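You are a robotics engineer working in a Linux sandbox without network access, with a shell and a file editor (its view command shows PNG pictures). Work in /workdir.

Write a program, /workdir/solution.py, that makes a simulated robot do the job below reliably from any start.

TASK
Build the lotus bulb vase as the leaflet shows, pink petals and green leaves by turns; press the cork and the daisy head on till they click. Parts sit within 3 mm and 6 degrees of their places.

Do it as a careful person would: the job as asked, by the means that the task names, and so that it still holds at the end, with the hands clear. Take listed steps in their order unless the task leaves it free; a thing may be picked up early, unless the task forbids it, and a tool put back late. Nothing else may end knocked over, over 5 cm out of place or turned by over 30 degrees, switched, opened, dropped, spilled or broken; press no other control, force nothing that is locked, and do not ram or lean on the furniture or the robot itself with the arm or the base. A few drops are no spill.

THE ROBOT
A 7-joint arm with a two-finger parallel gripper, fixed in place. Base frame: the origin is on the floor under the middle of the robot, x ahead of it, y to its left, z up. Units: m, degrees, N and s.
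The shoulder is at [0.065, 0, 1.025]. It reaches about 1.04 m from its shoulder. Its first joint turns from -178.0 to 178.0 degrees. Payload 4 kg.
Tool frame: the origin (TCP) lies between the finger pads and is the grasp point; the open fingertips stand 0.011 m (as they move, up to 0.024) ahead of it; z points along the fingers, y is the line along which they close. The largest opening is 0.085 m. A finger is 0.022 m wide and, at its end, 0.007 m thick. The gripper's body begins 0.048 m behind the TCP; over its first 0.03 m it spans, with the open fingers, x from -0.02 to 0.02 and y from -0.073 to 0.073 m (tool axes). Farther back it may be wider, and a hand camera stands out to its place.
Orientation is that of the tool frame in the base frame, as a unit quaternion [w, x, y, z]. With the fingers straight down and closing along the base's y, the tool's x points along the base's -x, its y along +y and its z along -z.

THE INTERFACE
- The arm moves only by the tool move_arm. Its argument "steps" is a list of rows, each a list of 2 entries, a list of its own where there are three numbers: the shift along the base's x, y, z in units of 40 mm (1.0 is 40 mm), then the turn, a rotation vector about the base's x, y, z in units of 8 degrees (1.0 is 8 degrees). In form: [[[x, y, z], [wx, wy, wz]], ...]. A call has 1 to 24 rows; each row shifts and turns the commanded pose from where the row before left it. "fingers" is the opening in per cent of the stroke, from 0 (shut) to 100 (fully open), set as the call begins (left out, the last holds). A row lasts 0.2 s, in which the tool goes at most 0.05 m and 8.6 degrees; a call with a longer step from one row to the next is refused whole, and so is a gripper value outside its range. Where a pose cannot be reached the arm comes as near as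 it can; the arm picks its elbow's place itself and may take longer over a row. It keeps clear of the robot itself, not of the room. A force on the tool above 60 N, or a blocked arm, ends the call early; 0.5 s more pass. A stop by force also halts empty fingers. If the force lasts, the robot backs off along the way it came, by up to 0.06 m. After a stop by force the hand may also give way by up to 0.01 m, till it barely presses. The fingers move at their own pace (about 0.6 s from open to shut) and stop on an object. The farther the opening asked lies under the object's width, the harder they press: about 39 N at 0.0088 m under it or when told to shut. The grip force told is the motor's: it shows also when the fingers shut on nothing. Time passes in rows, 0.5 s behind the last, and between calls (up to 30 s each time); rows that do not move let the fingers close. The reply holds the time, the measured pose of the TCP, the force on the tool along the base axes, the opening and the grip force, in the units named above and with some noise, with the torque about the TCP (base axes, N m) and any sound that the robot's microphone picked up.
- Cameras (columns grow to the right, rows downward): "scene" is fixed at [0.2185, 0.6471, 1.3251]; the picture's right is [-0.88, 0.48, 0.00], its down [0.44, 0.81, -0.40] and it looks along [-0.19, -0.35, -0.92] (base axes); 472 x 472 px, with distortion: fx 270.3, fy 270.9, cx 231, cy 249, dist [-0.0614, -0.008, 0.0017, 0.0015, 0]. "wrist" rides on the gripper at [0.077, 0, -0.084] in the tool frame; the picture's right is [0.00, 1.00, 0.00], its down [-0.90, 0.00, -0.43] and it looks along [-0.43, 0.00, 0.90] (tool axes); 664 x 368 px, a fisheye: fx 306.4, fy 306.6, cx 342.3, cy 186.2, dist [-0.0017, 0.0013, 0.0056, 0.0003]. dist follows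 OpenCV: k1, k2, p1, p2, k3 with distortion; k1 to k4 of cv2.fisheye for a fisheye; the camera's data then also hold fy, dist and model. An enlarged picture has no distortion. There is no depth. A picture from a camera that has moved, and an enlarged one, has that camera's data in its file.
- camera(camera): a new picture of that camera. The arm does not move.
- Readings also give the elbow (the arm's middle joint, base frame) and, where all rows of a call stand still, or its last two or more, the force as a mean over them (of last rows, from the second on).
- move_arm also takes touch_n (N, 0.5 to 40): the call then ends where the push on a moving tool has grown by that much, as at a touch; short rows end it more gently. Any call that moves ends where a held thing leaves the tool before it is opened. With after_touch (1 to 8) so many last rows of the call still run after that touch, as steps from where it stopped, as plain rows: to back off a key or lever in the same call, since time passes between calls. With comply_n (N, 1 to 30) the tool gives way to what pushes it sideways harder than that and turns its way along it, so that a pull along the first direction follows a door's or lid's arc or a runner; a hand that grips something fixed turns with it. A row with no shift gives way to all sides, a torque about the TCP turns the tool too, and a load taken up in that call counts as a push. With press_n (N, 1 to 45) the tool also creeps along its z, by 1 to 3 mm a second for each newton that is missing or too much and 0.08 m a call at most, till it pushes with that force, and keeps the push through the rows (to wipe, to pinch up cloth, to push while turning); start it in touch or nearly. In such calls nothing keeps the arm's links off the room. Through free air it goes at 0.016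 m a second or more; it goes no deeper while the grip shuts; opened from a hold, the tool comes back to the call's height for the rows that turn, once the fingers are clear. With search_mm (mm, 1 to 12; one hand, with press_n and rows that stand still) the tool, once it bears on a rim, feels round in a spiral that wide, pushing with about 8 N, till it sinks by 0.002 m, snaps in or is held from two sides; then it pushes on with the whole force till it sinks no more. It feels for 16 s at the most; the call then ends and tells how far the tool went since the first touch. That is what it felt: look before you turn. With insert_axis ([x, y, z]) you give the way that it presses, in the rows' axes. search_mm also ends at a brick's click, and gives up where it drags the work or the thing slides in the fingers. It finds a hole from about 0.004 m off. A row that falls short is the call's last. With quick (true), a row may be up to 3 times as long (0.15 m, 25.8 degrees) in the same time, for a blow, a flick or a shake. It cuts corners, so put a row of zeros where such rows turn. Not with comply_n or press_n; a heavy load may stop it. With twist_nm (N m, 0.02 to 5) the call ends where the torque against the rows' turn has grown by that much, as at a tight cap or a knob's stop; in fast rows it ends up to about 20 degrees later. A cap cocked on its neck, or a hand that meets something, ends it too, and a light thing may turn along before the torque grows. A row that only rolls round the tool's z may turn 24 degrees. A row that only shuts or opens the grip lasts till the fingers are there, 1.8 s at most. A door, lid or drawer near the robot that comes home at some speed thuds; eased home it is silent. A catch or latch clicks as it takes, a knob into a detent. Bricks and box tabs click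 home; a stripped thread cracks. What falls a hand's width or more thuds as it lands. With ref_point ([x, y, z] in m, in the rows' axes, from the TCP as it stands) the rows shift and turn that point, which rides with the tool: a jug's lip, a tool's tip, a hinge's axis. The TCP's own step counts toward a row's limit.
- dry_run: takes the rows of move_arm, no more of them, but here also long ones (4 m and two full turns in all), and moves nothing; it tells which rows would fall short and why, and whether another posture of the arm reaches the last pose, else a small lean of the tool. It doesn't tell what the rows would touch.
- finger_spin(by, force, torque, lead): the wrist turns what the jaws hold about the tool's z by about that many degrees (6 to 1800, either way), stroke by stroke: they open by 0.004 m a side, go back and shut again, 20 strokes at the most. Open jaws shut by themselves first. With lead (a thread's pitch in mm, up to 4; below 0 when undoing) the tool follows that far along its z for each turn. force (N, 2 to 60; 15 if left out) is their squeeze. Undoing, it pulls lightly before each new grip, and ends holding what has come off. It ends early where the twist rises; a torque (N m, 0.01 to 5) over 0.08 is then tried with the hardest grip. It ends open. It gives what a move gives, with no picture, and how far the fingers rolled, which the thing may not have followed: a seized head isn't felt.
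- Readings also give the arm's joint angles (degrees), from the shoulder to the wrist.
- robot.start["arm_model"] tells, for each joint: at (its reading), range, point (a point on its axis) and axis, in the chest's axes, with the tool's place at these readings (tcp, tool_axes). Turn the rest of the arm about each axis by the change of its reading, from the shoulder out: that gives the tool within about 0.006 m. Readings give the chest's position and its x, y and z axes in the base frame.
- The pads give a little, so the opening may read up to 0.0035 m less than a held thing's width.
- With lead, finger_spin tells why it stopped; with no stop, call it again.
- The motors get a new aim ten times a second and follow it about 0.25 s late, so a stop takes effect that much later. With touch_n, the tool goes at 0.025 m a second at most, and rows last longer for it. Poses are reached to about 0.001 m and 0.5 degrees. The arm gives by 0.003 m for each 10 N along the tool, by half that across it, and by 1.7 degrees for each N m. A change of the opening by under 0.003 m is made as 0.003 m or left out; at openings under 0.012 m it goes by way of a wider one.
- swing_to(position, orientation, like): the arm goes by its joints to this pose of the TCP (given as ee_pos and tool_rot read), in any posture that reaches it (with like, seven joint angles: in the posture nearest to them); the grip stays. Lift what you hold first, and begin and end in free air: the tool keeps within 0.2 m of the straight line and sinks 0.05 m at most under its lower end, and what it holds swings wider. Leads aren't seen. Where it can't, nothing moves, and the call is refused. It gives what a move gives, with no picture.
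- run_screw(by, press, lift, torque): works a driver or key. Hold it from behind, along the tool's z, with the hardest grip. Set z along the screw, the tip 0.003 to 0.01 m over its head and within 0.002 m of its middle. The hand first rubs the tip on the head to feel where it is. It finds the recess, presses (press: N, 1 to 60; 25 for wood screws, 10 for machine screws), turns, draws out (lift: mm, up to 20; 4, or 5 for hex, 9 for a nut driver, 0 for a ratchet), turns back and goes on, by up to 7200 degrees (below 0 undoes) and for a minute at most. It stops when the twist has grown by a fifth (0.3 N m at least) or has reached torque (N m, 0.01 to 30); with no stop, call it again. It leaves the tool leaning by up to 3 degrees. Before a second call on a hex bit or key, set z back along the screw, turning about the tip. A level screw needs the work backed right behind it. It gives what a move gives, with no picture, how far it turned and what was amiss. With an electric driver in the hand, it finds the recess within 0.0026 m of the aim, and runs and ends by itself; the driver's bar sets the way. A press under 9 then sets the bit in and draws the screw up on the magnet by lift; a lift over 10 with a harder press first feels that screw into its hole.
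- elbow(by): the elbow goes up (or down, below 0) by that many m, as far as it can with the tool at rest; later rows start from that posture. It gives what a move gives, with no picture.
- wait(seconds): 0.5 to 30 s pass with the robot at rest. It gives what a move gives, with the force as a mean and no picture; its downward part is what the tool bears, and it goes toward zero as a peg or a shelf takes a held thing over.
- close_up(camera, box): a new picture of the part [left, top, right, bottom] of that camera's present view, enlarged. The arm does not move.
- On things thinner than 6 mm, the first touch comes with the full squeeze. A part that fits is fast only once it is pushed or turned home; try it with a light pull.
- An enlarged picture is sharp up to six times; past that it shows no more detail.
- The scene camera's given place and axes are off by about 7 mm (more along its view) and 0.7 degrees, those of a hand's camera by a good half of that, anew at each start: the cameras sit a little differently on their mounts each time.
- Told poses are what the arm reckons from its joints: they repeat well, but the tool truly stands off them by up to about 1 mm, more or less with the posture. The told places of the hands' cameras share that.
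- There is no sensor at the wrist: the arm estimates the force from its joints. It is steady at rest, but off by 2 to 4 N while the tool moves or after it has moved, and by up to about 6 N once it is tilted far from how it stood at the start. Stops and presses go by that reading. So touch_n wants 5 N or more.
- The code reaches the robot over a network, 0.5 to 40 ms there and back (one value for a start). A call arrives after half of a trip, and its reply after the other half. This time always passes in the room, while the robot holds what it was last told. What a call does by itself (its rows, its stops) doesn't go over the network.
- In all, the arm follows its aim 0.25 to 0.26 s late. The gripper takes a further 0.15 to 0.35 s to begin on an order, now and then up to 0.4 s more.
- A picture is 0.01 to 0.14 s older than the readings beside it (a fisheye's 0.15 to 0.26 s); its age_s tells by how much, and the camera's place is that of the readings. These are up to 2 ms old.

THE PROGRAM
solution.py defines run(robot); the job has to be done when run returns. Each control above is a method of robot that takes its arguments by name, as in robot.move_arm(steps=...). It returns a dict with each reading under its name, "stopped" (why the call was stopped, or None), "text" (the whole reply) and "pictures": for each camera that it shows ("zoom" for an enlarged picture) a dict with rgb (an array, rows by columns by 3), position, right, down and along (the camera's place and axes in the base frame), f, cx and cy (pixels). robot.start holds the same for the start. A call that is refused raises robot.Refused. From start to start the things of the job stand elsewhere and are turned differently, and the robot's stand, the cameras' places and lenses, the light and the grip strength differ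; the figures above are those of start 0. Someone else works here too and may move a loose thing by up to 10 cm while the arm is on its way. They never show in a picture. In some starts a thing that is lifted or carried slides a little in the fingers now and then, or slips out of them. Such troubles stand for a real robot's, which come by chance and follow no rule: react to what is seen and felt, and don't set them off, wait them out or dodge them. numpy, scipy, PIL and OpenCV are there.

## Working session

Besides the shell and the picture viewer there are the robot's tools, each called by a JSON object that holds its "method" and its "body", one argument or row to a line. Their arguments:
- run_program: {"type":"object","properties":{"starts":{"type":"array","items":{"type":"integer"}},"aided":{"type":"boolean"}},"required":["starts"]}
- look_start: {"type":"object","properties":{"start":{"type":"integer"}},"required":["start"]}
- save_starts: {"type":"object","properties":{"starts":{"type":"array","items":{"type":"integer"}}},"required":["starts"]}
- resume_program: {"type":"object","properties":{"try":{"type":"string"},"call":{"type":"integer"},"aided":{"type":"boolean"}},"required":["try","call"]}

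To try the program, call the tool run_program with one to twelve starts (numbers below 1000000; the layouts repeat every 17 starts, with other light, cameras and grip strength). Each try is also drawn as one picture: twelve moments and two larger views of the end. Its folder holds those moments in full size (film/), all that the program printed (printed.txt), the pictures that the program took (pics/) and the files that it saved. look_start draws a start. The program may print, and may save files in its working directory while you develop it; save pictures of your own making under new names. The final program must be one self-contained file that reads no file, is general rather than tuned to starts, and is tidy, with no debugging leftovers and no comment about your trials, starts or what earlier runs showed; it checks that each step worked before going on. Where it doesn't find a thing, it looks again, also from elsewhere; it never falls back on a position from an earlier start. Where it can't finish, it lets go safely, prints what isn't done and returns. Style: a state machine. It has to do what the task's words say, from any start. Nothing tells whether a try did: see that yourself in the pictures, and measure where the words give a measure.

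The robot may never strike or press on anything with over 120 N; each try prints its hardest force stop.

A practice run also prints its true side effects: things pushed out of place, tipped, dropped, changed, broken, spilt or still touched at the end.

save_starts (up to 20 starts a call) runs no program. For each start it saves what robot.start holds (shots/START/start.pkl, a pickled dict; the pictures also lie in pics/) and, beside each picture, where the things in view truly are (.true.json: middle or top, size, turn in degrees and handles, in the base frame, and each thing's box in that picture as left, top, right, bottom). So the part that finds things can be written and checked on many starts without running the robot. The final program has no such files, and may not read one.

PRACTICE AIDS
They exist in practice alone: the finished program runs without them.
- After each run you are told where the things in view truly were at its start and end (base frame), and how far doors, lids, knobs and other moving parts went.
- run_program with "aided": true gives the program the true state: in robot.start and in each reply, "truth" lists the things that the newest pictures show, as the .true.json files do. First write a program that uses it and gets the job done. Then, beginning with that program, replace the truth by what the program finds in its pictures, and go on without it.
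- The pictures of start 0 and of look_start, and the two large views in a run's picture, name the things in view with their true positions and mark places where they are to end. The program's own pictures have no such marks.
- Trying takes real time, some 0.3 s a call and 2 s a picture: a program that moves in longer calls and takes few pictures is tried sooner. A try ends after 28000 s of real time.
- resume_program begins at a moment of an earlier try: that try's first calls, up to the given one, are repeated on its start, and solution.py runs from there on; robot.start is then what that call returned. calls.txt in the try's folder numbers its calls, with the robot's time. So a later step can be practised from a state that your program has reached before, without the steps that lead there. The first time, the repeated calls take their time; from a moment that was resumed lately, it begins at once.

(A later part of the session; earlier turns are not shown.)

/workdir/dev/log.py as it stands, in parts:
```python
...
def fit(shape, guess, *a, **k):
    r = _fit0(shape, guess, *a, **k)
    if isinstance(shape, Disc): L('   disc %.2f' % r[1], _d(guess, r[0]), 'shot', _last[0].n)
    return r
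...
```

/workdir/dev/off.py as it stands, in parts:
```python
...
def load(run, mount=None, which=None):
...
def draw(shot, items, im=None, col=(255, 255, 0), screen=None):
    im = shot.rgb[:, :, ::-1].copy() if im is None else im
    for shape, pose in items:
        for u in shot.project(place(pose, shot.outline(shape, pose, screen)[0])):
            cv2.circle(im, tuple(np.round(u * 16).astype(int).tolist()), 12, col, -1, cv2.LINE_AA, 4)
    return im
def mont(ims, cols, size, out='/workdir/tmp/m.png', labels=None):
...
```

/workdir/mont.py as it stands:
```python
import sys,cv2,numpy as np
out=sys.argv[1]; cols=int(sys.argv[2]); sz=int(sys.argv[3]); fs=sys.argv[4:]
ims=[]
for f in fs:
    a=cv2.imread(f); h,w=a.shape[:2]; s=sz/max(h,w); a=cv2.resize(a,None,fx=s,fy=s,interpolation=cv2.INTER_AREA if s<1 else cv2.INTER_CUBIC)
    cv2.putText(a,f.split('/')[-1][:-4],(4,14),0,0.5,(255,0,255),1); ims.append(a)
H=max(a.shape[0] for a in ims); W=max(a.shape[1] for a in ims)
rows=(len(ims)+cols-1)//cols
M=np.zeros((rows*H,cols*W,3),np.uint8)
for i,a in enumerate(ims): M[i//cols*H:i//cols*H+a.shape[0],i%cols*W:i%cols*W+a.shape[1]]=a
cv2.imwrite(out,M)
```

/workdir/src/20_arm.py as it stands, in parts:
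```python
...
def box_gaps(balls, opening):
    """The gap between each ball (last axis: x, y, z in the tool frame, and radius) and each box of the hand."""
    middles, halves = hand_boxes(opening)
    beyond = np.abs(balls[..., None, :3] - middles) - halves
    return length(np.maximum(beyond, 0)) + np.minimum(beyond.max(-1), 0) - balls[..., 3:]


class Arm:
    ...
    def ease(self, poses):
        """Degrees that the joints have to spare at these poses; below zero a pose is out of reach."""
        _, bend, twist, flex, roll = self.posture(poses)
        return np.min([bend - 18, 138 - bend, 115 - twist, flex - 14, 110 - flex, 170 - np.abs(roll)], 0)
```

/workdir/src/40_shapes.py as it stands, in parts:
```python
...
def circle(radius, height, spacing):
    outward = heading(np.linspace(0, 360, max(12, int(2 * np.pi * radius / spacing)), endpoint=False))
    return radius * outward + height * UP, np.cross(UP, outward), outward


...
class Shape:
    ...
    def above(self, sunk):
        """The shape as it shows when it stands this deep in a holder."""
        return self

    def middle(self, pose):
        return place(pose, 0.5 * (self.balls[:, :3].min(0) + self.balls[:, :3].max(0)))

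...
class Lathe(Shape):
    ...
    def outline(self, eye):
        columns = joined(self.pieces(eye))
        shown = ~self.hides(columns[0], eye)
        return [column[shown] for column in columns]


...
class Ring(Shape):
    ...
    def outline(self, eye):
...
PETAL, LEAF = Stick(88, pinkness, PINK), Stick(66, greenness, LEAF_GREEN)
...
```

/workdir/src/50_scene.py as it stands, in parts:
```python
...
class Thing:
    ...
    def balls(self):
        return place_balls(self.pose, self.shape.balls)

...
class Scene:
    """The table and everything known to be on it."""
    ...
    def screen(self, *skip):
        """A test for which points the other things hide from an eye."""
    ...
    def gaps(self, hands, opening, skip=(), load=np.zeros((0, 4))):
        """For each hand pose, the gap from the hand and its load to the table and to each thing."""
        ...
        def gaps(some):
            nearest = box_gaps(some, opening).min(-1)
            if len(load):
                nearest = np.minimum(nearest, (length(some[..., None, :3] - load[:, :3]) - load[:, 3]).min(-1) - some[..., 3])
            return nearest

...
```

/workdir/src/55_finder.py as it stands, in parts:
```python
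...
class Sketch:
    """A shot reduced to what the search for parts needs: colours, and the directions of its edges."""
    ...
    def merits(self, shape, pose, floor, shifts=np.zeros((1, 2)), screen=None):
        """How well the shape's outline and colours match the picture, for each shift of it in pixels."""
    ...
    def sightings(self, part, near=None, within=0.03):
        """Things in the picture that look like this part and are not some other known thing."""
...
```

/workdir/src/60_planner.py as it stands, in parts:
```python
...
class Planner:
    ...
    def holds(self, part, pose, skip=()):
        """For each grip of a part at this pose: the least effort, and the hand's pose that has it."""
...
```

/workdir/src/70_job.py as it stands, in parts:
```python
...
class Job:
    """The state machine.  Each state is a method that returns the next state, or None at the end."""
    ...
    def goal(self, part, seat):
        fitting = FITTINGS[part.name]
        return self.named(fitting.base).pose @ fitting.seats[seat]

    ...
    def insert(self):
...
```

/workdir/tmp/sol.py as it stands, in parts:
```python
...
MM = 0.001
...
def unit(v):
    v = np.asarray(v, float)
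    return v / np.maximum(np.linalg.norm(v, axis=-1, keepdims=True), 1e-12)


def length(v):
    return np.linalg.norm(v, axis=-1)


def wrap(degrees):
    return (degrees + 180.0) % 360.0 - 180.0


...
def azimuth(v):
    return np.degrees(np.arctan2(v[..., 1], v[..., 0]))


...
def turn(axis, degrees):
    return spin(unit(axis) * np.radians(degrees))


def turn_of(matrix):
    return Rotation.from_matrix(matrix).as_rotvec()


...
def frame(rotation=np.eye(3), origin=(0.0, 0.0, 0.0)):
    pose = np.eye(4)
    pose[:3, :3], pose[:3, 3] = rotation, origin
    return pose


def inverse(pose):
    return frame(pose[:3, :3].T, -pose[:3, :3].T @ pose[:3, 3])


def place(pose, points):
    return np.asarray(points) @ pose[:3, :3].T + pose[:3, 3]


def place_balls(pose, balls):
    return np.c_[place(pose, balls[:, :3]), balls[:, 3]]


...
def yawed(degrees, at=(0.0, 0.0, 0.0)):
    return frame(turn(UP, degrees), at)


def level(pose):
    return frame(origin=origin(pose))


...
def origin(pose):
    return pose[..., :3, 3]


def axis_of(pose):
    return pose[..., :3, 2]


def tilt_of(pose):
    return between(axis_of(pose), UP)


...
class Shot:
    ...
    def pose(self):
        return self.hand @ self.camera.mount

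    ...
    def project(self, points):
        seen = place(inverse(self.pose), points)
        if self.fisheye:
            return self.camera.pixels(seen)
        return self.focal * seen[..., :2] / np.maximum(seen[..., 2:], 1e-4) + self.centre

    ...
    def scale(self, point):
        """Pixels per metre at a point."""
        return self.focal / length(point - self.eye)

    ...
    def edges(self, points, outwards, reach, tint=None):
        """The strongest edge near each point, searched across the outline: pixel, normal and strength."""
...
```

```bash
cd /workdir; for s in 9 4; do echo == $s; grep -n -B22 -A8 -m1 RECOVER runs/024_start$s/log.txt | cut -c1-200; done; echo == 11; grep -A200 "APPROACH cork" runs/024_start11/log.txt | grep -v "touch_n': 7\|^GRASP\|^CARRY\|^CHOOSE\|fingers" | cut -c1-190 | head -130
```

```text
== 9
149-     #264 10 {'touch_n': 6} z843.0 F [0.2, -0.1, 0.6] w18.0 43.0 | stopped in row 6: the force on the tool changed by as much as was asked | 
150-     #265 2 {'press_n': 9, 'search_mm': 2.5} z829.4 F [-0.6, -1.0, 1.7] w18.0 43.5 | stopped in row 2: it sank and bears again, or is held from two sides | the tool went since the first touch: [-0
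151-RELEASE petal #265 cpu 34
152-   short -0.51
153-CHECK petal #268 cpu 34
154-   disc 0.99 [-0.13 -0.41  0.07] mm [-0.  0. -0.] deg shot 52
155-   measure petal 0.74 [-0.07  0.06 -0.62] mm [-4.   0.1 -0.3] deg shot 53
156-   off [-0.07  0.06 -0.62] mm [-4.   0.1 -0.3] deg
157-CHOOSE petal #271 cpu 34
158-APPROACH petal #271 cpu 34
159-   plan w18 cost 0.00 lean 2->20 roll 61->-76 final True [ 0.   0.  68.1]
160-   confirm petal True [156.3 546.5 811.2] tilt 0.7 moved [ 0.7 -0.1  0. ] shot 54
161-GRASP petal #276 cpu 34
162-     #278 5 {'touch_n': 7} z839.2 F [-1.4, -1.3, 1.5] w31.7 0.1 |  | 
163-     #279 3 {'touch_n': 7} z835.0 F [0.5, -0.6, 0.5] w31.7 0.0 |  | 
164-     #280 3 {'fingers': 10.588235294117649} z836.4 F [0.0, -0.6, 0.6] w18.0 44.4 |  | 
165-CARRY petal #281 cpu 34
166-   measure petal 0.74 [ 0.54  0.2  -1.63] mm [ 0.3 -0.5  0.5] deg shot 55
167-   disc 1.00 [-0.53  0.09  0.03] mm [ 0.  0. -0.] deg shot 56
168-INSERT petal #287 cpu 35
169-     #292 10 {'touch_n': 6} z845.0 F [-0.7, -2.0, 0.3] w18.0 45.2 | stopped in row 4: the force on the tool changed by as much as was asked | 
170-     #293 2 {'press_n': 9, 'search_mm': 2.5} z840.7 F [-0.6, -0.9, -1.1] w8.8 0.1 | stopped in row 2: the held thing left the tool | the tool went since the first touch: [-0.0073, 0.002, -0.0044]
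171:RECOVER petal #293 cpu 35 the petal slipped out
172-   short 9.69
173-CHOOSE petal #295 cpu 35
174-APPROACH petal #295 cpu 35
175-   plan w18 cost 0.00 lean 3->20 roll -125->-76 final True [ 0.   0.  68.1]
176-   confirm petal True [ 67.9 514.  811. ] tilt 2.9 moved [ 0.9 -1.  -0.2] shot 57
177-GRASP petal #299 cpu 35
178-     #301 5 {'touch_n': 7} z838.4 F [-1.0, -0.7, 0.4] w32.8 0.1 |  | 
179-     #304 3 {'touch_n': 7} z835.0 F [-0.9, -0.8, 0.0] w32.8 0.0 |  | 
== 4
121-INSERT petal #214 cpu 31
122-     #224 10 {'touch_n': 6} z831.7 F [0.2, 0.2, 2.2] w18.0 21.6 |  | 
123-RELEASE petal #224 cpu 31
124-   short -0.45
125-CHECK petal #227 cpu 31
126-   disc 0.97 [-0.16 -0.03 -0.26] mm [-0. -0.  0.] deg shot 47
127-   measure petal 0.82 [ 0.05  0.2  -0.16] mm [-4.   0.2  0.1] deg shot 48
128-   off [ 0.05  0.2  -0.16] mm [-4.   0.2  0.1] deg
129-CHOOSE petal #230 cpu 31
130-APPROACH petal #230 cpu 31
131-   plan w18 cost 0.00 lean 3->20 roll 50->72 final True [ 0.   0.  68.1]
132-   confirm petal True [249.1 686.2 812. ] tilt 0.6 moved [-0.7  0.7  0. ] shot 49
133-GRASP petal #234 cpu 31
134-     #236 5 {'touch_n': 7} z839.5 F [-0.5, 1.4, 2.3] w31.9 0.1 |  | 
135-     #245 2 {'touch_n': 7} z836.1 F [-1.5, -0.5, 0.8] w31.9 0.0 |  | 
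136-     #246 3 {'fingers': 10.588235294117649} z836.9 F [-0.6, 0.9, 0.9] w18.0 22.5 |  | 
137-CARRY petal #247 cpu 31
138-   measure petal 0.77 [-0.02 -0.99 -0.78] mm [ 0.6 -0.  -0.2] deg shot 50
139-   disc 0.99 [ 0.17 -0.22 -0.15] mm [-0. -0.  0.] deg shot 51
140-INSERT petal #251 cpu 32
141-     #261 10 {'touch_n': 6} z843.4 F [-0.8, 0.8, 0.4] w18.0 23.1 | stopped in row 6: the force on the tool changed by as much as was asked | 
142-     #262 2 {'press_n': 9, 'search_mm': 2.5} z835.6 F [0.1, 0.3, 1.0] w8.4 0.0 | stopped in row 2: the held thing left the tool | the tool went since the first touch: [-0.005, -0.0015, -0.008]
143:RECOVER petal #262 cpu 32 the petal slipped out
144-   short 5.45
145-CHOOSE petal #264 cpu 32
146-APPROACH petal #264 cpu 32
147-   plan w18 cost 0.00 lean 1->20 roll 44->72 final True [ 0.   0.  68.1]
148-   confirm petal True [238.9 558.3 811.9] tilt 3.0 moved [ 0.3 -0.3 -0.1] shot 52
149-GRASP petal #268 cpu 32
150-     #270 5 {'touch_n': 7} z839.8 F [-1.0, -0.4, 0.9] w33.1 0.0 |  | 
151-     #271 3 {'touch_n': 7} z836.1 F [-1.9, 1.2, 0.3] w33.1 0.1 |  | 
== 11
APPROACH cork #132 cpu 28
   plan w27 cost 0.17 lean 0->0 roll 34->11 final True [ 0.   0.  36.6]
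   confirm cork True [672.6  49.8 779.8] tilt 0.1 moved [ 0.4 -0.1 -0.1] shot 33
   measure cork 0.83 [0.11 0.1  0.03] mm [-0.  0. -0.] deg shot 34
   disc 1.00 [ 0.03 -0.05  0.06] mm [-0.  0.  0.] deg shot 35
   measure bulb 0.83 [0.02 0.02 0.14] mm [ 0. -0.  0.] deg shot 36
INSERT cork #146 cpu 30
     #148 7 {'touch_n': 6} z916.4 F [-2.0, 0.7, 3.6] w26.5 38.2 |  | 
RELEASE cork #148 cpu 30
   short 1.39
CHECK cork #151 cpu 30
   disc 1.00 [-0.15 -0.17  0.1 ] mm [-0.  0. -0.] deg shot 37
   measure bulb 0.64 [0.02 0.04 0.08] mm [-0.  0. -0.] deg shot 38
   measure cork 0.79 [-0.43 -0.28  0.7 ] mm [ 0.2 -0.4  0. ] deg shot 39
   off [-0.43 -0.28  0.7 ] mm [ 0.2 -0.4  0. ] deg
PRESS cork #155 cpu 30
     #171 3 {} z925.4 F [-2.3, -0.6, 9.6] w0.0 29.1 |  | 
     #172 3 {} z925.3 F [-1.0, -0.6, 12.6] w0.0 29.1 |  | 
     #173 3 {} z925.2 F [-1.3, 0.0, 15.6] w0.0 29.4 |  | 
     #174 3 {} z925.2 F [0.0, -0.1, 18.4] w0.0 29.1 |  | 
     #175 3 {} z925.1 F [-0.1, -1.2, 20.2] w0.0 29.1 |  | 
     #176 3 {} z925.0 F [-0.5, -0.2, 22.6] w0.0 28.8 |  | 
     #177 3 {} z924.4 F [-0.3, -1.2, 24.8] w0.0 28.9 |  | heard: snap
     #178 3 {} z924.5 F [0.8, -0.5, 21.4] w0.0 28.8 |  | 
     #179 3 {} z924.5 F [1.9, 0.4, 16.7] w0.0 29.0 |  | 
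     #180 3 {} z924.6 F [2.9, 0.5, 13.8] w0.0 29.0 |  | 
     #181 3 {} z924.6 F [1.9, 0.9, 10.9] w0.0 29.3 |  | 
CHECK cork #186 cpu 30
   disc 1.00 [-0.17  0.01 -0.01] mm [-0. -0.  0.] deg shot 40
   measure bulb 0.67 [-0.17  0.04  0.06] mm [ 0. -0.  0.] deg shot 41
   measure cork 0.76 [-0.08 -0.15 -0.31] mm [ 0.2 -0.2  0. ] deg shot 42
   off [-0.08 -0.15 -0.31] mm [ 0.2 -0.2  0. ] deg
APPROACH petal #190 cpu 30
   plan w18 cost 0.00 lean 3->20 roll 66->37 final True [ 0.   0.  68.1]
   confirm petal True [310.7 502.7 812.3] tilt 1.5 moved [-0.3  0.5  0. ] shot 43
   measure petal 0.76 [-0.41 -1.55 -0.62] mm [0.3 0.4 0.6] deg shot 44
   disc 1.00 [0.5  0.18 0.02] mm [ 0. -0.  0.] deg shot 45
INSERT petal #205 cpu 31
     #215 10 {'touch_n': 6} z843.9 F [-0.4, 1.0, 1.2] w18.0 30.2 | stopped in row 6: the force on the tool changed by as much as was asked | 
     #216 2 {'press_n': 9, 'search_mm': 2.5} z831.2 F [-0.7, -0.8, 1.7] w18.0 29.7 | stopped in row 2: it sank and bears again, or is held from two sides | the tool went since the first touc
RELEASE petal #216 cpu 31
   short 0.06
CHECK petal #219 cpu 31
   disc 0.95 [ 0.1 -0.   0.1] mm [-0.  0.  0.] deg shot 46
   measure petal 0.77 [ 0.03  0.23 -0.34] mm [-4.   0.2 -0.2] deg shot 47
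   off [ 0.03  0.23 -0.34] mm [-4.   0.2 -0.2] deg
APPROACH petal #222 cpu 31
   plan w18 cost 0.00 lean 4->20 roll 85->92 final True [ 0.   0.  68.1]
   confirm petal True [324.4 374.1 812.3] tilt 0.9 moved [ 0.2 -0.2  0.1] shot 48
APPROACH petal #226 cpu 32
   plan w18 cost 0.00 lean 1->20 roll 69->92 final True [ 0.   0.  68.1]
   confirm petal True [323.9 374.5 812.3] tilt 1.0 moved [-0.5  0.4 -0. ] shot 49
APPROACH petal #230 cpu 32
   plan w18 cost 0.00 lean 1->20 roll 90->92 final True [ 0.   0.  68.1]
   confirm petal True [323.5 374.6 812.2] tilt 2.4 moved [-0.4  0.1 -0.1] shot 50
   measure petal 0.87 [ 0.06 -1.37 -0.56] mm [-0.1 -0.1  0. ] deg shot 51
   disc 1.00 [-0.25  0.01 -0.15] mm [-0. -0. -0.] deg shot 52
INSERT petal #243 cpu 33
     #253 10 {'touch_n': 6} z832.3 F [-0.3, -0.8, 4.9] w18.0 27.4 |  | 
RELEASE petal #253 cpu 33
   short -0.14
CHECK petal #256 cpu 33
   disc 0.99 [-0.2  -0.05 -0.13] mm [-0. -0. -0.] deg shot 53
   measure petal 0.82 [ 0.24  0.19 -0.6 ] mm [ 0.3 -0.2  0.1] deg shot 54
   off [ 0.24  0.19 -0.6 ] mm [ 0.3 -0.2  0.1] deg
APPROACH petal #259 cpu 33
   plan w18 cost 0.00 lean 2->20 roll 57->96 final True [ 0.   0.  68.1]
   confirm petal True [219.5 482.  812.2] tilt 0.7 moved [-0.2  0.4 -0. ] shot 55
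APPROACH petal #263 cpu 33
   plan w18 cost 0.00 lean 1->20 roll 72->96 final True [ 0.   0.  68.1]
   confirm petal True [218.6 482.7 812.3] tilt 1.8 moved [-0.8  0.7  0. ] shot 56
   measure petal 0.75 [ 0.77 -1.03 -0.16] mm [-0.1 -0.8  0.8] deg shot 57
   disc 1.00 [ 0.45  0.31 -0.05] mm [0. 0. 0.] deg shot 58
INSERT petal #277 cpu 34
     #280 10 {'touch_n': 6} z831.5 F [-3.6, 0.1, 3.8] w18.0 27.1 |  | 
RELEASE petal #280 cpu 34
   short 0.54
CHECK petal #283 cpu 34
   disc 0.94 [ 0.29 -0.09  0.03] mm [-0.  0. -0.] deg shot 59
   measure petal 0.86 [-0.07  0.07 -0.32] mm [-4.1 -0.2  1.3] deg shot 60
   off [-0.07  0.07 -0.32] mm [-4.1 -0.2  1.3] deg
APPROACH petal #286 cpu 34
   plan w18 cost 0.00 lean 0->20 roll 71->150 final True [ 0.   0.  68.1]
   confirm petal True [380.8 430.1 812.2] tilt 3.1 moved [-0.8 -0.3 -0.1] shot 61
APPROACH petal #290 cpu 35
   plan w18 cost 0.05 lean 7->10 roll 72->149 final True [ 0.   3.1 67.9]
   confirm petal True [380.6 430.3 812.3] tilt 2.0 moved [-0.2  0.2  0.1] shot 62
   measure petal 0.79 [ 0.11 -0.79 -1.01] mm [-0.2 -0.2 -0.1] deg shot 63
   disc 1.00 [-0.19 -0.28 -0.01] mm [0.  0.  0.1] deg shot 64
INSERT petal #306 cpu 35
     #316 10 {'touch_n': 6} z833.6 F [1.1, -2.5, 2.7] w18.0 34.5 |  | 
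RELEASE petal #316 cpu 35
   short 0.84
CHECK petal #319 cpu 35
   disc 0.97 [-0.21  0.06 -0.06] mm [ 0. -0. -0.] deg shot 65
   measure petal 0.86 [ 0.15  0.08 -0.77] mm [ 0.3  0.7 -0.4] deg shot 66
   off [ 0.15  0.08 -0.77] mm [ 0.3  0.7 -0.4] deg
APPROACH leaf #322 cpu 36
   plan w18 cost 0.05 lean 10->30 roll 82->129 final True [-0.  -3.1 45.9]
   confirm leaf True [345.4 467.3 801.2] tilt 0.5 moved [ 0.8 -0.4 -0. ] shot 67
APPROACH leaf #326 cpu 36
   plan w18 cost 0.05 lean 9->30 roll 93->129 final True [-0.  -3.1 45.9]
   confirm leaf True [344.9 467.4 801.2] tilt 2.2 moved [-0.4  0.1 -0. ] shot 68
   measure leaf 1.09 [-0.12 -0.48 -0.95] mm [-0.3  0.2  0.3] deg shot 69
   disc 1.00 [-0.01  0.18 -0.04] mm [-0.   0.   0.1] deg shot 70
INSERT leaf #341 cpu 37
     #344 10 {'touch_n': 6} z810.5 F [1.2, -1.3, 1.9] w18.0 27.7 | stopped in row 10: the force on the tool changed by as much as was asked | 
RELEASE leaf #344 cpu 37
   short 0.96
CHECK leaf #347 cpu 37
   disc 0.95 [-0.35 -0.36 -0.04] mm [-0. -0.  0.] deg shot 71
   measure leaf 0.73 [-0.02 -0.2  -0.07] mm [ 0.4 -0.1 -0.2] deg shot 72
   off [-0.02 -0.2  -0.07] mm [ 0.4 -0.1 -0.2] deg
APPROACH leaf #350 cpu 37
   plan w18 cost 0.20 lean 22->40 roll 45->47 final True [ 0.   6.2 45. ]
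   confirm leaf True [287.  412.9 801.3] tilt 0.4 moved [-0.2  0.6  0. ] shot 73
APPROACH leaf #354 cpu 37
   plan w18 cost 0.20 lean 20->40 roll 35->47 final True [ 0.   6.2 45. ]
   confirm leaf True [287.8 412.5 801.3] tilt 2.1 moved [ 0.8 -0.5 -0. ] shot 74
APPROACH leaf #358 cpu 38
   plan w18 cost 0.20 lean 22->40 roll 48->47 final True [ 0.   6.2 45. ]
   confirm leaf True [287.7 412.4 801.2] tilt 2.5 moved [-0.2 -0.1 -0. ] shot 75
   measure leaf 0.81 [-0.13  0.71 -0.66] mm [ 0.3  0.2 -0.5] deg shot 76
   disc 0.58 [ 0.88 -0.08  0.06] mm [ 0.   0.  -0.3] deg shot 77
INSERT leaf #378 cpu 38
     #388 10 {'touch_n': 6} z820.7 F [-0.9, 1.3, 2.0] w18.0 26.1 | stopped in row 5: the force on the tool changed by as much as was asked | 
     #389 2 {'press_n': 9, 'search_mm': 2.5} z808.2 F [-3.3, -0.6, 3.7] w18.0 26.0 | stopped in row 2: it sank and bears again, or is held from two sides | the tool went since the first touc
RELEASE leaf #389 cpu 38
   short 1.65
CHECK leaf #392 cpu 38
```

```bash
cd /workdir; cat > dev/reach.py <<'E'
from off import *
import json
class R: pass
def world(n, yaw=None):
    r = R(); r.start = pickle.load(open(f'shots/{n}/start.pkl', 'rb')); job = Job(r); sc = job.scene
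    T = [t for g in glob.glob(f'shots/{n}/pics/*.true.json') for t in (lambda j: j if isinstance(j, list) else j.get('things', j))(json.load(open(g)))]
    d = [t for t in T if 'disc' in t['name']][0]; sc.table = .76; sc.disc.pose = yawed(d['yaw'] if yaw is None else yaw, d['centre'][:2] + [.78])
    l = [t for t in T if 'leaflet' in t['name']]
    if l: sc.leaflet.pose = yawed(l[0]['yaw'], l[0]['centre'][:2] + [.76]) @ frame(origin=[0, -.0965, 0])
    for p in sc.parts[:4]: p.pose = job.goal(p, 0)
    return job
if __name__ == '__main__':
  for n in range(17):
    job = world(n); sc = job.scene; pl = job.planner; out = ''
    az = azimuth(origin(sc.disc.pose) - job.arm.shoulder)
    far = int(round(wrap(az - azimuth(sc.disc.pose[:3, 0])) / 45)); sc.disc.pose = sc.disc.pose @ yawed(45 * far)
    for parts in (sc.parts[4:8], sc.parts[8:12]):
        for k, p in enumerate(parts):
            g = job.goal(p, k); c, H = pl.holds(p, g); own = np.array([q.cost for q in p.shape.grips]); i = (c + own).argmin()
            lean = np.degrees(np.arcsin(-axis_of(H[i]) @ unit((origin(g) - origin(sc.disc.pose)) * [1, 1, 0])))
            gp = min(sc.gaps(H[i][None], o, (p,)).min() for o in (p.shape.grips[i].opening, p.shape.grips[i].width))
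            out += ' %4.1f(%3.0f,g%2.0f,e%2.0f)' % (c[i], lean, gp * 1000, job.arm.ease(H[i])) if np.isfinite(c[i]) else '      ---        '
        for k, p in enumerate(parts): p.pose = job.goal(p, k) @ frame(turn([1, 0, 0], -4))
        out += ' |'
    print('%2d r%.2f %3.0f' % (n, length((origin(sc.disc.pose) - job.arm.shoulder)[:2]), wrap(azimuth(sc.disc.pose[:3, 0]) - az)), out, flush=True)
E
python3 dev/reach.py
cat > tmp/dbg.py <<'E'
import sys; sys.path.insert(0,'dev')
from off import *
r='runs/024_start11'; S=load(r,None,(1,48,49,50)); d=pickle.load(open(r+'/ck222.pkl','rb'))
sc=Scene()
for t,v in zip([sc.disc, sc.leaflet] + sc.boards + sc.parts, d['things']): vars(t).update(v)
sc.table=d['table']; p=sc.parts[5]; ims=[]
for n in (48,49,50):
    k=Sketch(S[n],sc,d['white']); m,pose=max(k.sightings(p,p.shape.middle(p.pose)),key=first); print(m,azimuth(pose[:3,0]),tilt_of(pose)); ims.append(draw(S[n],[(PETAL.above(10),pose)]))
mont(ims,3,600)
E
python3 tmp/dbg.py
```

```text
 0 r0.58  -3   0.2( 10,g20,e15)  0.0( 20,g20,e41)  0.1( 10,g20,e19)  0.0( 20,g20,e45) |      ---          0.9( 40,g 1,e27)  1.0( 40,g 1,e23)      ---         |
 1 r0.52  -4   0.2( 20,g20,e14)  0.1( 20,g20,e48)  0.3( 10,g20,e13)  0.0( 20,g20,e43) |      ---          0.9( 40,g 1,e21)  1.2( 30,g 2,e14)  1.1( 30,g 2,e16) |
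 2 r0.57   1   0.1( 10,g20,e20)  0.0( 20,g20,e45)  0.1( 10,g20,e18)  0.0( 20,g20,e44) |      ---          0.9( 40,g 1,e24)  1.1( 30,g 2,e19)      ---         |
 3 r0.58  16   0.2( 10,g20,e15)  0.0( 20,g20,e42)  0.1( 10,g20,e21)  0.0( 20,g20,e31) |      ---          1.4( 40,g 1,e 7)  1.1( 30,g 2,e32)      ---         |
 4 r0.59 -10   0.1(  0,g17,e34)  0.1( 20,g20,e34)  0.1( 10,g20,e21)  0.0( 20,g20,e48) |      ---          0.9( 40,g 1,e32)  1.0( 40,g 1,e19)      ---         |
 5 r0.56   4   0.1(  0,g12,e44)  0.1( 20,g20,e48)  0.2( 10,g20,e17)  0.0( 20,g20,e43) |      ---          1.0( 40,g 1,e22)  1.1( 30,g 2,e21)      ---         |
 6 r0.50   5   0.1( 20,g20,e18)  0.0( 20,g20,e41)  0.1( -0,g16,e27)  0.1( 20,g20,e46) |  1.1( 30,g 2,e20)  1.2( 30,g 2,e14)  1.0( 40,g 1,e19)  1.2( 30,g 2,e15) |
 7 r0.64   4   0.3(  0,g17,e12)  0.0( 20,g20,e36)  0.1( 10,g20,e26)  0.0( 20,g20,e27) |      ---          0.9( 40,g 1,e22)  1.1( 30,g 2,e26)      ---         |
 8 r0.54  -1   0.1( 10,g20,e29)  0.0( 20,g20,e47)  0.2( 10,g20,e15)  0.0( 20,g20,e48) |      ---          0.9( 40,g 1,e23)  1.0( 40,g 1,e21)      ---         |
 9 r0.46   2   0.1( 20,g20,e26)  0.1( 20,g20,e39)  0.1(  0,g16,e23)  0.0( 20,g20,e41) |  1.2( 30,g 2,e25)  1.4( 30,g 2,e10)  1.2( 30,g 2,e13)  1.1( 30,g 2,e15) |
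10 r0.51   1   0.2( 20,g20,e14)  0.1( 20,g20,e44)  0.1(  0,g16,e29)  0.0( 20,g20,e46) |  1.2( 30,g 2,e15)  1.0( 40,g 1,e16)  1.1( 30,g 2,e18)  1.2( 30,g 2,e13) |
11 r0.55   5   0.1(  0,g15,e47)  0.1( 20,g20,e46)  0.2( 10,g20,e16)  0.0( 20,g20,e44) |      ---          1.0( 40,g 1,e19)  1.1( 30,g 2,e21)      ---         |
12 r0.50  11   0.1( 20,g20,e17)  0.1( 20,g20,e38)  0.1(  0,g16,e28)  0.0( 20,g20,e41) |  1.2( 30,g 2,e23)  1.4( 30,g 2,e10)  1.1( 30,g 2,e24)      ---         |
13 r0.58 -10   0.1(  0,g17,e36)  0.1( 20,g20,e35)  0.1( 10,g20,e20)  0.0( 20,g20,e47) |      ---          0.9( 40,g 1,e32)  1.0( 40,g 1,e19)      ---         |
14 r0.49   5   0.1( 20,g20,e20)  0.1( 20,g20,e40)  0.1(  0,g16,e26)  0.0( 20,g20,e44) |  1.1( 30,g 2,e22)  1.2( 30,g 2,e13)  1.1( 30,g 2,e19)  1.2( 30,g 2,e15) |
15 r0.63  14   0.1(  0,g17,e19)  0.1( 20,g20,e47)  0.1( 10,g20,e26)  0.0( 20,g20,e18) |      ---          1.0( 40,g 1,e15)  1.1( 30,g 2,e34)      ---         |
16 r0.56  -7   0.2( 10,g20,e25)  0.1( 20,g20,e41)  0.2( 10,g20,e17)  0.0( 20,g20,e45) |      ---          1.0( 40,g 1,e29)  1.0( 40,g 1,e19)      ---         |
0.8823570553920757 32.42624524676075 0.8649944758791157
0.9424981941958879 53.59756789801067 0.9547146613698966
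0.949224615200213 44.378442191907105 2.375354996038775
```

View /workdir/tmp/m.png

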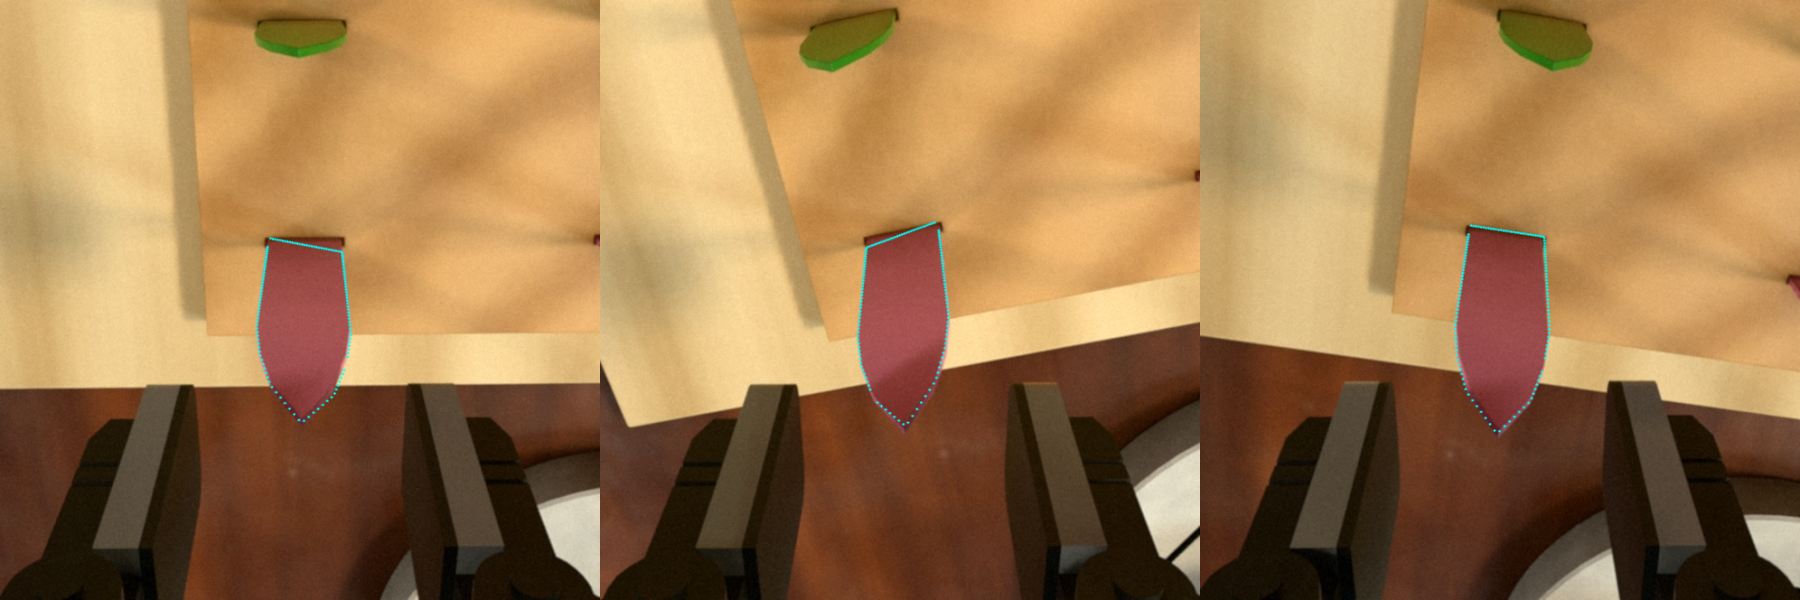

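```bash
cd /workdir; python3 mont.py tmp/m.png 4 450 runs/010_start0/hand[0-3].png runs/010_start0/f0[026]0.png runs/010_start0/f100.png
cat > tmp/dbg2.py <<'E'
import sys; sys.path.insert(0,'dev')
from reach import *
job=world(7); sc=job.scene
for k,p in enumerate(sc.parts[4:8]): p.pose=job.goal(p,k)@frame(turn([1,0,0],-4))
p=sc.parts[8]; g=job.goal(p,0); out=unit((origin(g)-origin(sc.disc.pose))*[1,1,0])
for gr in LEAF.grips:
  for t in (0,180):
    H=g@yawed(t)@gr.hand; lean=np.degrees(np.arcsin(-axis_of(H)@out))
    if lean<-15 or lean>35: continue
    s='lean %3.0f cam %s'%(lean,'out' if H[:3,0]@out>0 else 'in ')
    for q in sc.parts[1:8]:
        G=np.min([box_gaps(place_balls(inverse(H),q.balls()),o).min(0) for o in (gr.opening,gr.width)],0)
        if G.min()<.008: s+=' %s:%s'%(q.name,[(int(i),round(G[i]*1000,1)) for i in np.nonzero(G<.004)[0]])
    print(s,'disc %.1f'%(sc.gaps(H[None],gr.width,(p,))[0,1]*1000))
E
python3 tmp/dbg2.py
cat >> tmp/dbg.py <<'E'
n=48; k=Sketch(S[n],sc,d['white']); m,pose=max(k.sightings(p,p.shape.middle(p.pose)),key=first); scr=sc.screen(p)
P,A=S[n].outline(PETAL.above(10),pose,scr); P0,_=S[n].outline(PETAL.above(10),pose); print(len(P),len(P0),(P[:,2]<.0101).sum(), pose[2,3], sc.table, sc.boards[0].pose[2,3])
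w=P[:,2]<.0101
px,nn,st=S[n].edges(place(pose,P[w]),A[w],14,pinkness); print(((px-S[n].project(place(pose,P[w])))*nn).sum(1).round(1),st.round(0))
E
python3 tmp/dbg.py
```

```text
lean -10 cam out bulb:[(17, np.float64(-2.1))] small ring:[(12, np.float64(4.0)), (13, np.float64(4.0))] cork:[(17, np.float64(-12.0))] petal:[(6, np.float64(-0.9)), (8, np.float64(-1.4))] petal:[(7, np.float64(-0.9)), (9, np.float64(-1.4))] disc 5.1
lean   0 cam out bulb:[] cork:[(17, np.float64(-4.0))] petal:[(6, np.float64(-1.7)), (8, np.float64(-1.4))] petal:[(7, np.float64(-1.7)), (9, np.float64(-1.4))] disc 6.9
lean  10 cam out petal:[(6, np.float64(-1.4)), (8, np.float64(-1.4))] petal:[(7, np.float64(-1.4)), (9, np.float64(-1.4))] disc 5.1
lean  30 cam in  petal:[(7, np.float64(3.8))] petal:[(6, np.float64(3.8))] disc 2.2
lean  20 cam out petal:[(6, np.float64(-0.0)), (8, np.float64(-1.4))] petal:[(7, np.float64(-0.0)), (9, np.float64(-1.4))] disc 3.5
lean  20 cam in  petal:[(7, np.float64(-0.0)), (9, np.float64(-1.4))] petal:[(6, np.float64(-0.0)), (8, np.float64(-1.4))] disc 3.5
lean  30 cam out petal:[(6, np.float64(3.8))] petal:[(7, np.float64(3.8))] disc 2.2
lean  10 cam in  cork:[] petal:[(7, np.float64(-1.4)), (9, np.float64(-1.4))] petal:[(6, np.float64(-1.4)), (8, np.float64(-1.4))] disc 5.1
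lean   0 cam in  bulb:[] cork:[(18, np.float64(-5.0))] petal:[(7, np.float64(-1.7)), (9, np.float64(-1.4))] petal:[(6, np.float64(-1.7)), (8, np.float64(-1.4))] disc 6.9
lean -10 cam in  bulb:[] small ring:[(12, np.float64(4.0)), (13, np.float64(4.0))] cork:[] petal:[(7, np.float64(-0.9)), (9, np.float64(-1.4))] petal:[(6, np.float64(-0.9)), (8, np.float64(-1.4))] disc 5.1
0.8823570553920757 32.42624524676075 0.8649944758791157
0.9424981941958879 53.59756789801067 0.9547146613698966
0.949224615200213 44.378442191907105 2.375354996038775
132 132 30 0.768781898426602 0.7607812198504853 0.7607834582975196
[-0.5  0.   0.7  1.6  2.1  2.6  3.2  3.7  4.1  4.7  5.2  5.9  6.3  6.7  7.3  7.6  8.4  8.9  9.4  9.9 10.4 10.8 11.3 11.8 12.7 13.1 13.7 -7.1 -7.2 -0.1] [ 9.  9.  8. 10. 11. 10. 10.  9. 10.  9.  9.  9. 10.  9.  9. 10. 10. 11. 11. 10.  9.  9.  9.  9.  8.  8.  8.  1.  1.  2.]
```

View /workdir/tmp/m.png

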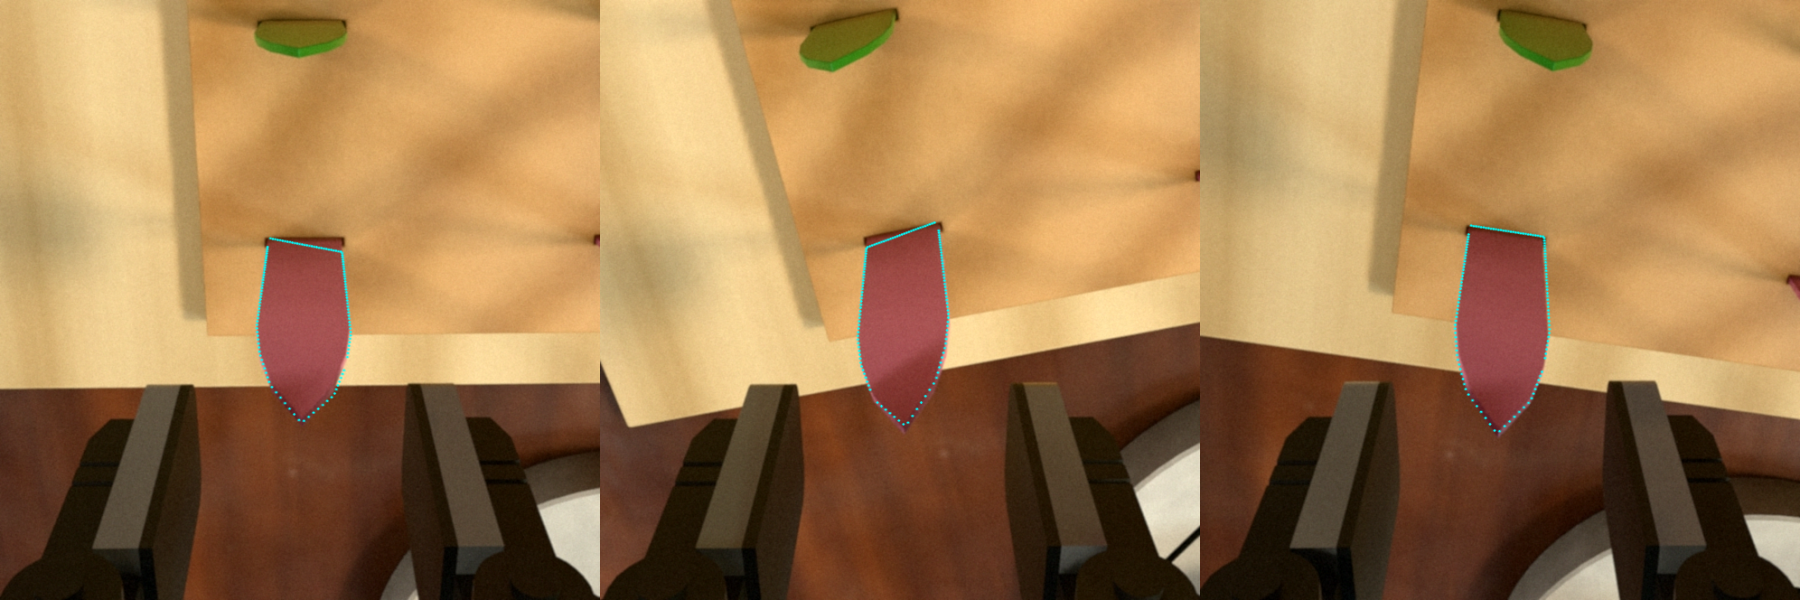

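```bash
cd /workdir; python3 mont.py tmp/h.png 4 450 runs/010_start0/hand[0-3].png runs/010_start0/f0[026]0.png runs/010_start0/f100.png
cat >> tmp/dbg.py <<'E'
sh=PETAL.above(10)
for n in (48,49,50):
  k=Sketch(S[n],sc,d['white']); m,pose=max(k.sightings(p,p.shape.middle(p.pose)),key=first)
  for sl in ((3,3,.4,2,2,8),(3,3,3,2,2,8),(3,3,.4,8,8,20)):
    g=yawed(44,origin(pose)); q,sup=fit(sh,g,[S[n]],sl,level(g),scr,(3,2,1,.5,.3)); m=inverse(g)@q
    P,A=S[n].outline(sh,q,scr); px,nn,st=S[n].edges(place(q,P),A,4); e=((px-S[n].project(place(q,P)))*nn).sum(1)/S[n].scale(origin(q))*1000
    print(n,sl,'%.2f %.2f'%(sup,k.merits(sh,q,.76)[0]),origin(m)*1000,np.degrees(turn_of(m[:3,:3])),[round(float(np.median(e[(P[:,2]>a*MM)&(P[:,2]<b*MM)])),2) for a,b in ((9,10.1),(10.1,30),(30,56),(56,67),(67,77),(77,89))])
E
python3 tmp/dbg.py | tail -9
```

```text
48 (3, 3, 0.4, 2, 2, 8) 0.64 0.87 [-0.52  2.22  0.01] [ 1.66  0.27 -0.15] [0.0, 0.02, -0.43, -0.11, -0.05, -0.02]
48 (3, 3, 3, 2, 2, 8) 0.78 0.91 [-0.19 -0.04 -1.73] [1.72 0.06 1.17] [nan, 0.02, -0.02, -0.21, -0.3, 0.09]
48 (3, 3, 0.4, 8, 8, 20) 0.66 0.88 [-0.46  2.42 -0.03] [ 2.82  0.18 -0.23] [-0.01, 0.03, -0.3, -0.31, -0.44, -0.01]
49 (3, 3, 0.4, 2, 2, 8) 0.67 0.88 [ 0.2   1.52 -0.01] [1.56 0.18 0.02] [0.0, -0.03, -0.02, 0.07, -0.05, 0.16]
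49 (3, 3, 3, 2, 2, 8) 0.80 0.92 [-0.26 -1.65 -1.7 ] [1.04 0.49 3.24] [nan, -0.0, -0.03, -0.24, 0.02, 0.06]
49 (3, 3, 0.4, 8, 8, 20) 0.63 0.92 [ 0.07  1.74 -0.05] [ 2.85  0.3  -0.02] [-0.01, -0.01, -0.42, -0.4, -0.07, 0.02]
50 (3, 3, 0.4, 2, 2, 8) 0.63 0.92 [ 0.03 -0.05 -0.01] [ 2.11 -0.42  0.52] [-0.0, 0.03, -0.35, -0.3, 0.04, 0.26]
50 (3, 3, 3, 2, 2, 8) 0.82 0.95 [ 0.   -2.36 -1.57] [ 1.67 -0.14 -2.37] [nan, 0.0, -0.02, -0.12, -0.02, 0.15]
50 (3, 3, 0.4, 8, 8, 20) 0.61 0.93 [ 0.02 -0.03 -0.06] [ 2.27 -0.39  0.5 ] [-0.01, 0.02, -0.34, -0.3, -0.02, 0.34]
numpy/_core/fromnumeric.py:3860: RuntimeWarning: Mean of empty slice.
  return _methods._mean(a, axis=axis, dtype=dtype,
numpy/_core/_methods.py:144: RuntimeWarning: invalid value encountered in scalar divide
  ret = ret.dtype.type(ret / rcount)
```

View /workdir/tmp/h.png

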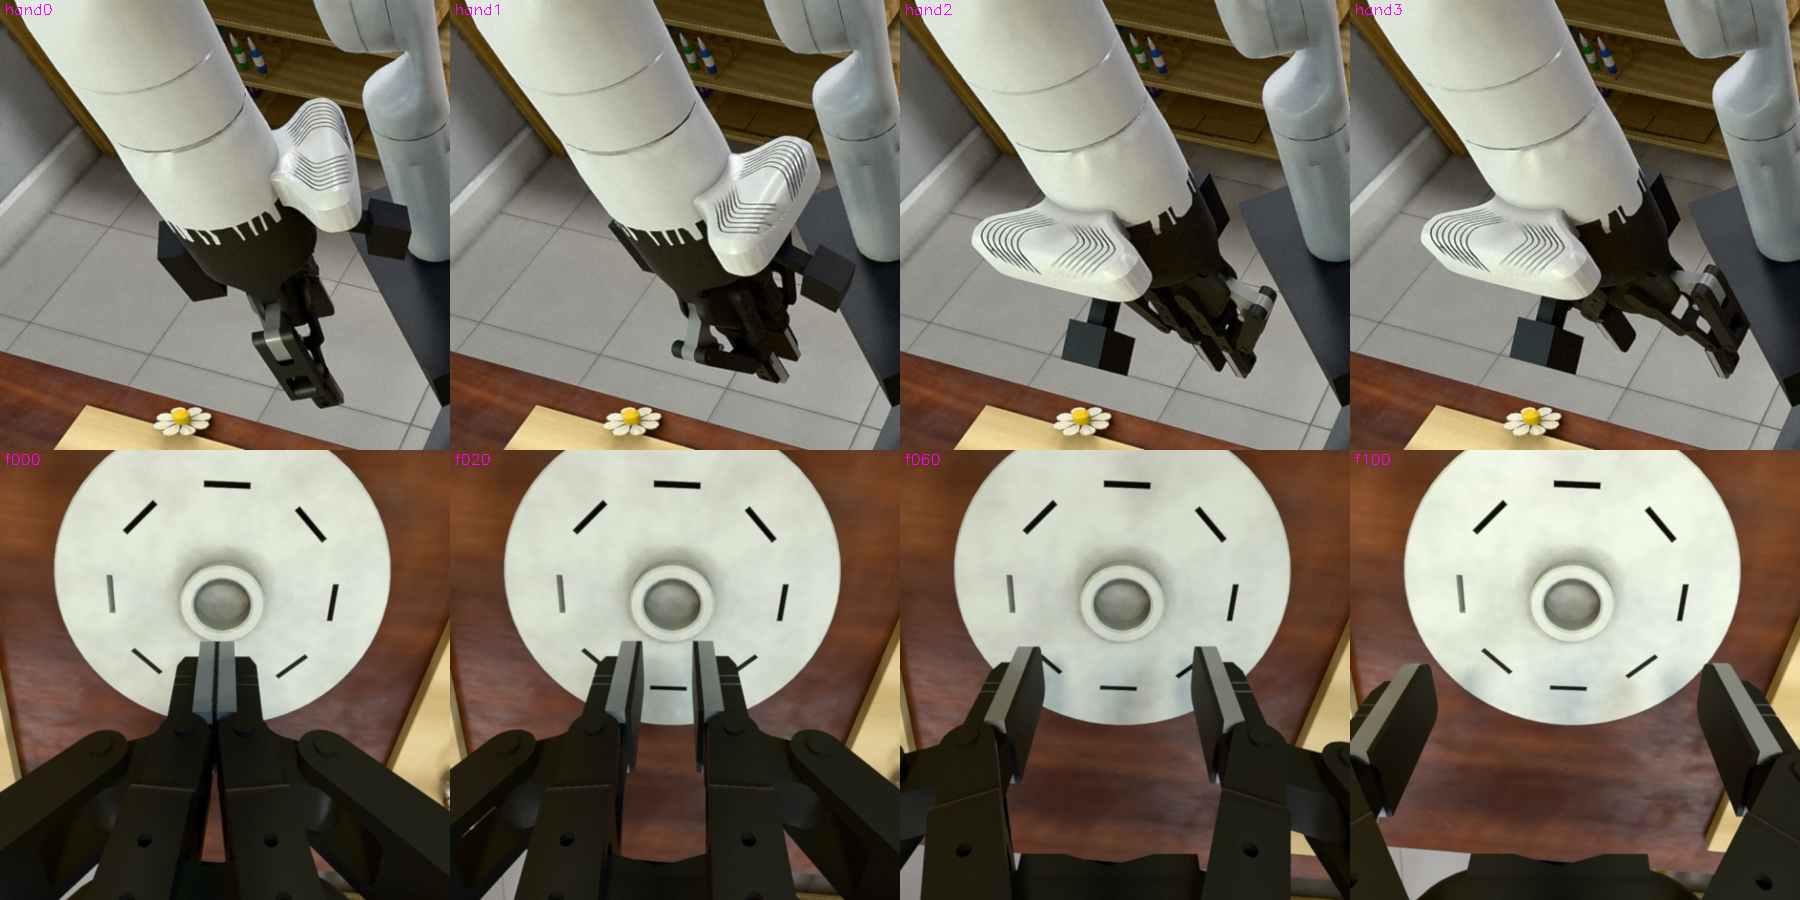

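```bash
cd /workdir; cat > tmp/dbg.py <<'E'
import sys; sys.path.insert(0,'dev')
from off import *
r='runs/024_start11'; S=load(r,None,(1,48,49,50,51,54,47)); d=pickle.load(open(r+'/ck222.pkl','rb'))
sc=Scene()
for t,v in zip([sc.disc, sc.leaflet] + sc.boards + sc.parts, d['things']): vars(t).update(v)
sc.table=d['table']; p=sc.parts[5]; ims=[]; scr=sc.screen(p)
def show(s,sh,q):
    P,A=s.outline(sh,q); px,nn,st=s.edges(place(q,P),A,5); e=((px-s.project(place(q,P)))*nn).sum(1)/s.scale(origin(q))*1000
    for sg in (1,-1): 
        w=(P[:,0]*sg>0)&(P[:,2]>P[:,2].min()+.0003); o=np.argsort(P[w,2]); print(sg,' '.join('%.0f:%.2f'%(z*1000,x) for z,x in zip(P[w,2][o][::3],e[w][o][::3])))
    u=s.project(place(q,P)); a=(u.min(0)-20).clip(0).astype(int); b=(u.max(0)+20).astype(int)
    im=cv2.resize(s.rgb[a[1]:b[1],a[0]:b[0],::-1],None,fx=4,fy=4,interpolation=cv2.INTER_CUBIC)
    for x in (u-a+.5)*4-.5: cv2.circle(im,tuple(np.round(x*16).astype(int).tolist()),20,(255,255,0),-1,cv2.LINE_AA,4)
    ims.append(im)
k=Sketch(S[50],sc,d['white']); m,pose=max(k.sightings(p,p.shape.middle(p.pose)),key=first)
g=yawed(44,origin(pose)); q,sup=fit(PETAL.above(10),g,[S[50]],(3,3,.4,2,2,8),level(g),scr,(3,2,1,.5,.3)); show(S[50],PETAL.above(10),q)
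s=S[51]; g=s.hand@inverse(PETAL.grips[[i for i,x in enumerate(PETAL.grips) if x.cost<.3 and abs(x.hand[1,3])<1e-4][0]].hand)
q,sup=fit(PETAL,g,[s],(3,.4,3,1,6,4),s.hand,None,(3,2,1,.5,.3)); print(sup,origin(inverse(g)@q)*1000); show(s,PETAL,q)
mont(ims,2,1100)
E
python3 tmp/dbg.py
```

```text
1 11:0.26 15:0.13 20:-0.64 25:-0.57 29:-0.55 34:-0.59 38:-0.54 43:-0.48 48:-0.51 52:-0.52 57:-0.37 62:-0.06 66:0.01 71:0.02 75:0.36 80:0.80 84:-0.02
-1 11:0.87 15:0.98 20:0.05 25:0.01 29:-0.04 34:-0.04 38:-0.07 43:-0.10 48:-0.10 52:-0.16 57:-0.34 62:-0.35 66:-0.31 71:0.06 75:0.00 80:0.31 84:0.47
0.7981651376146789 [ 0.1  -1.52 -0.77]
1 1:-1.01 5:0.04 10:-0.02 14:0.01 19:-0.04 23:-0.10 28:-0.08 33:0.14 66:0.17 71:-0.04 75:-0.77 80:-0.85 84:-0.74
-1 1:-0.93 5:-0.04 10:-0.03 14:0.00 19:-0.11 23:-0.06 28:0.01 33:0.08 65:-0.09 69:-0.33 74:-0.52 78:-0.86 83:-0.68 87:-0.34
```

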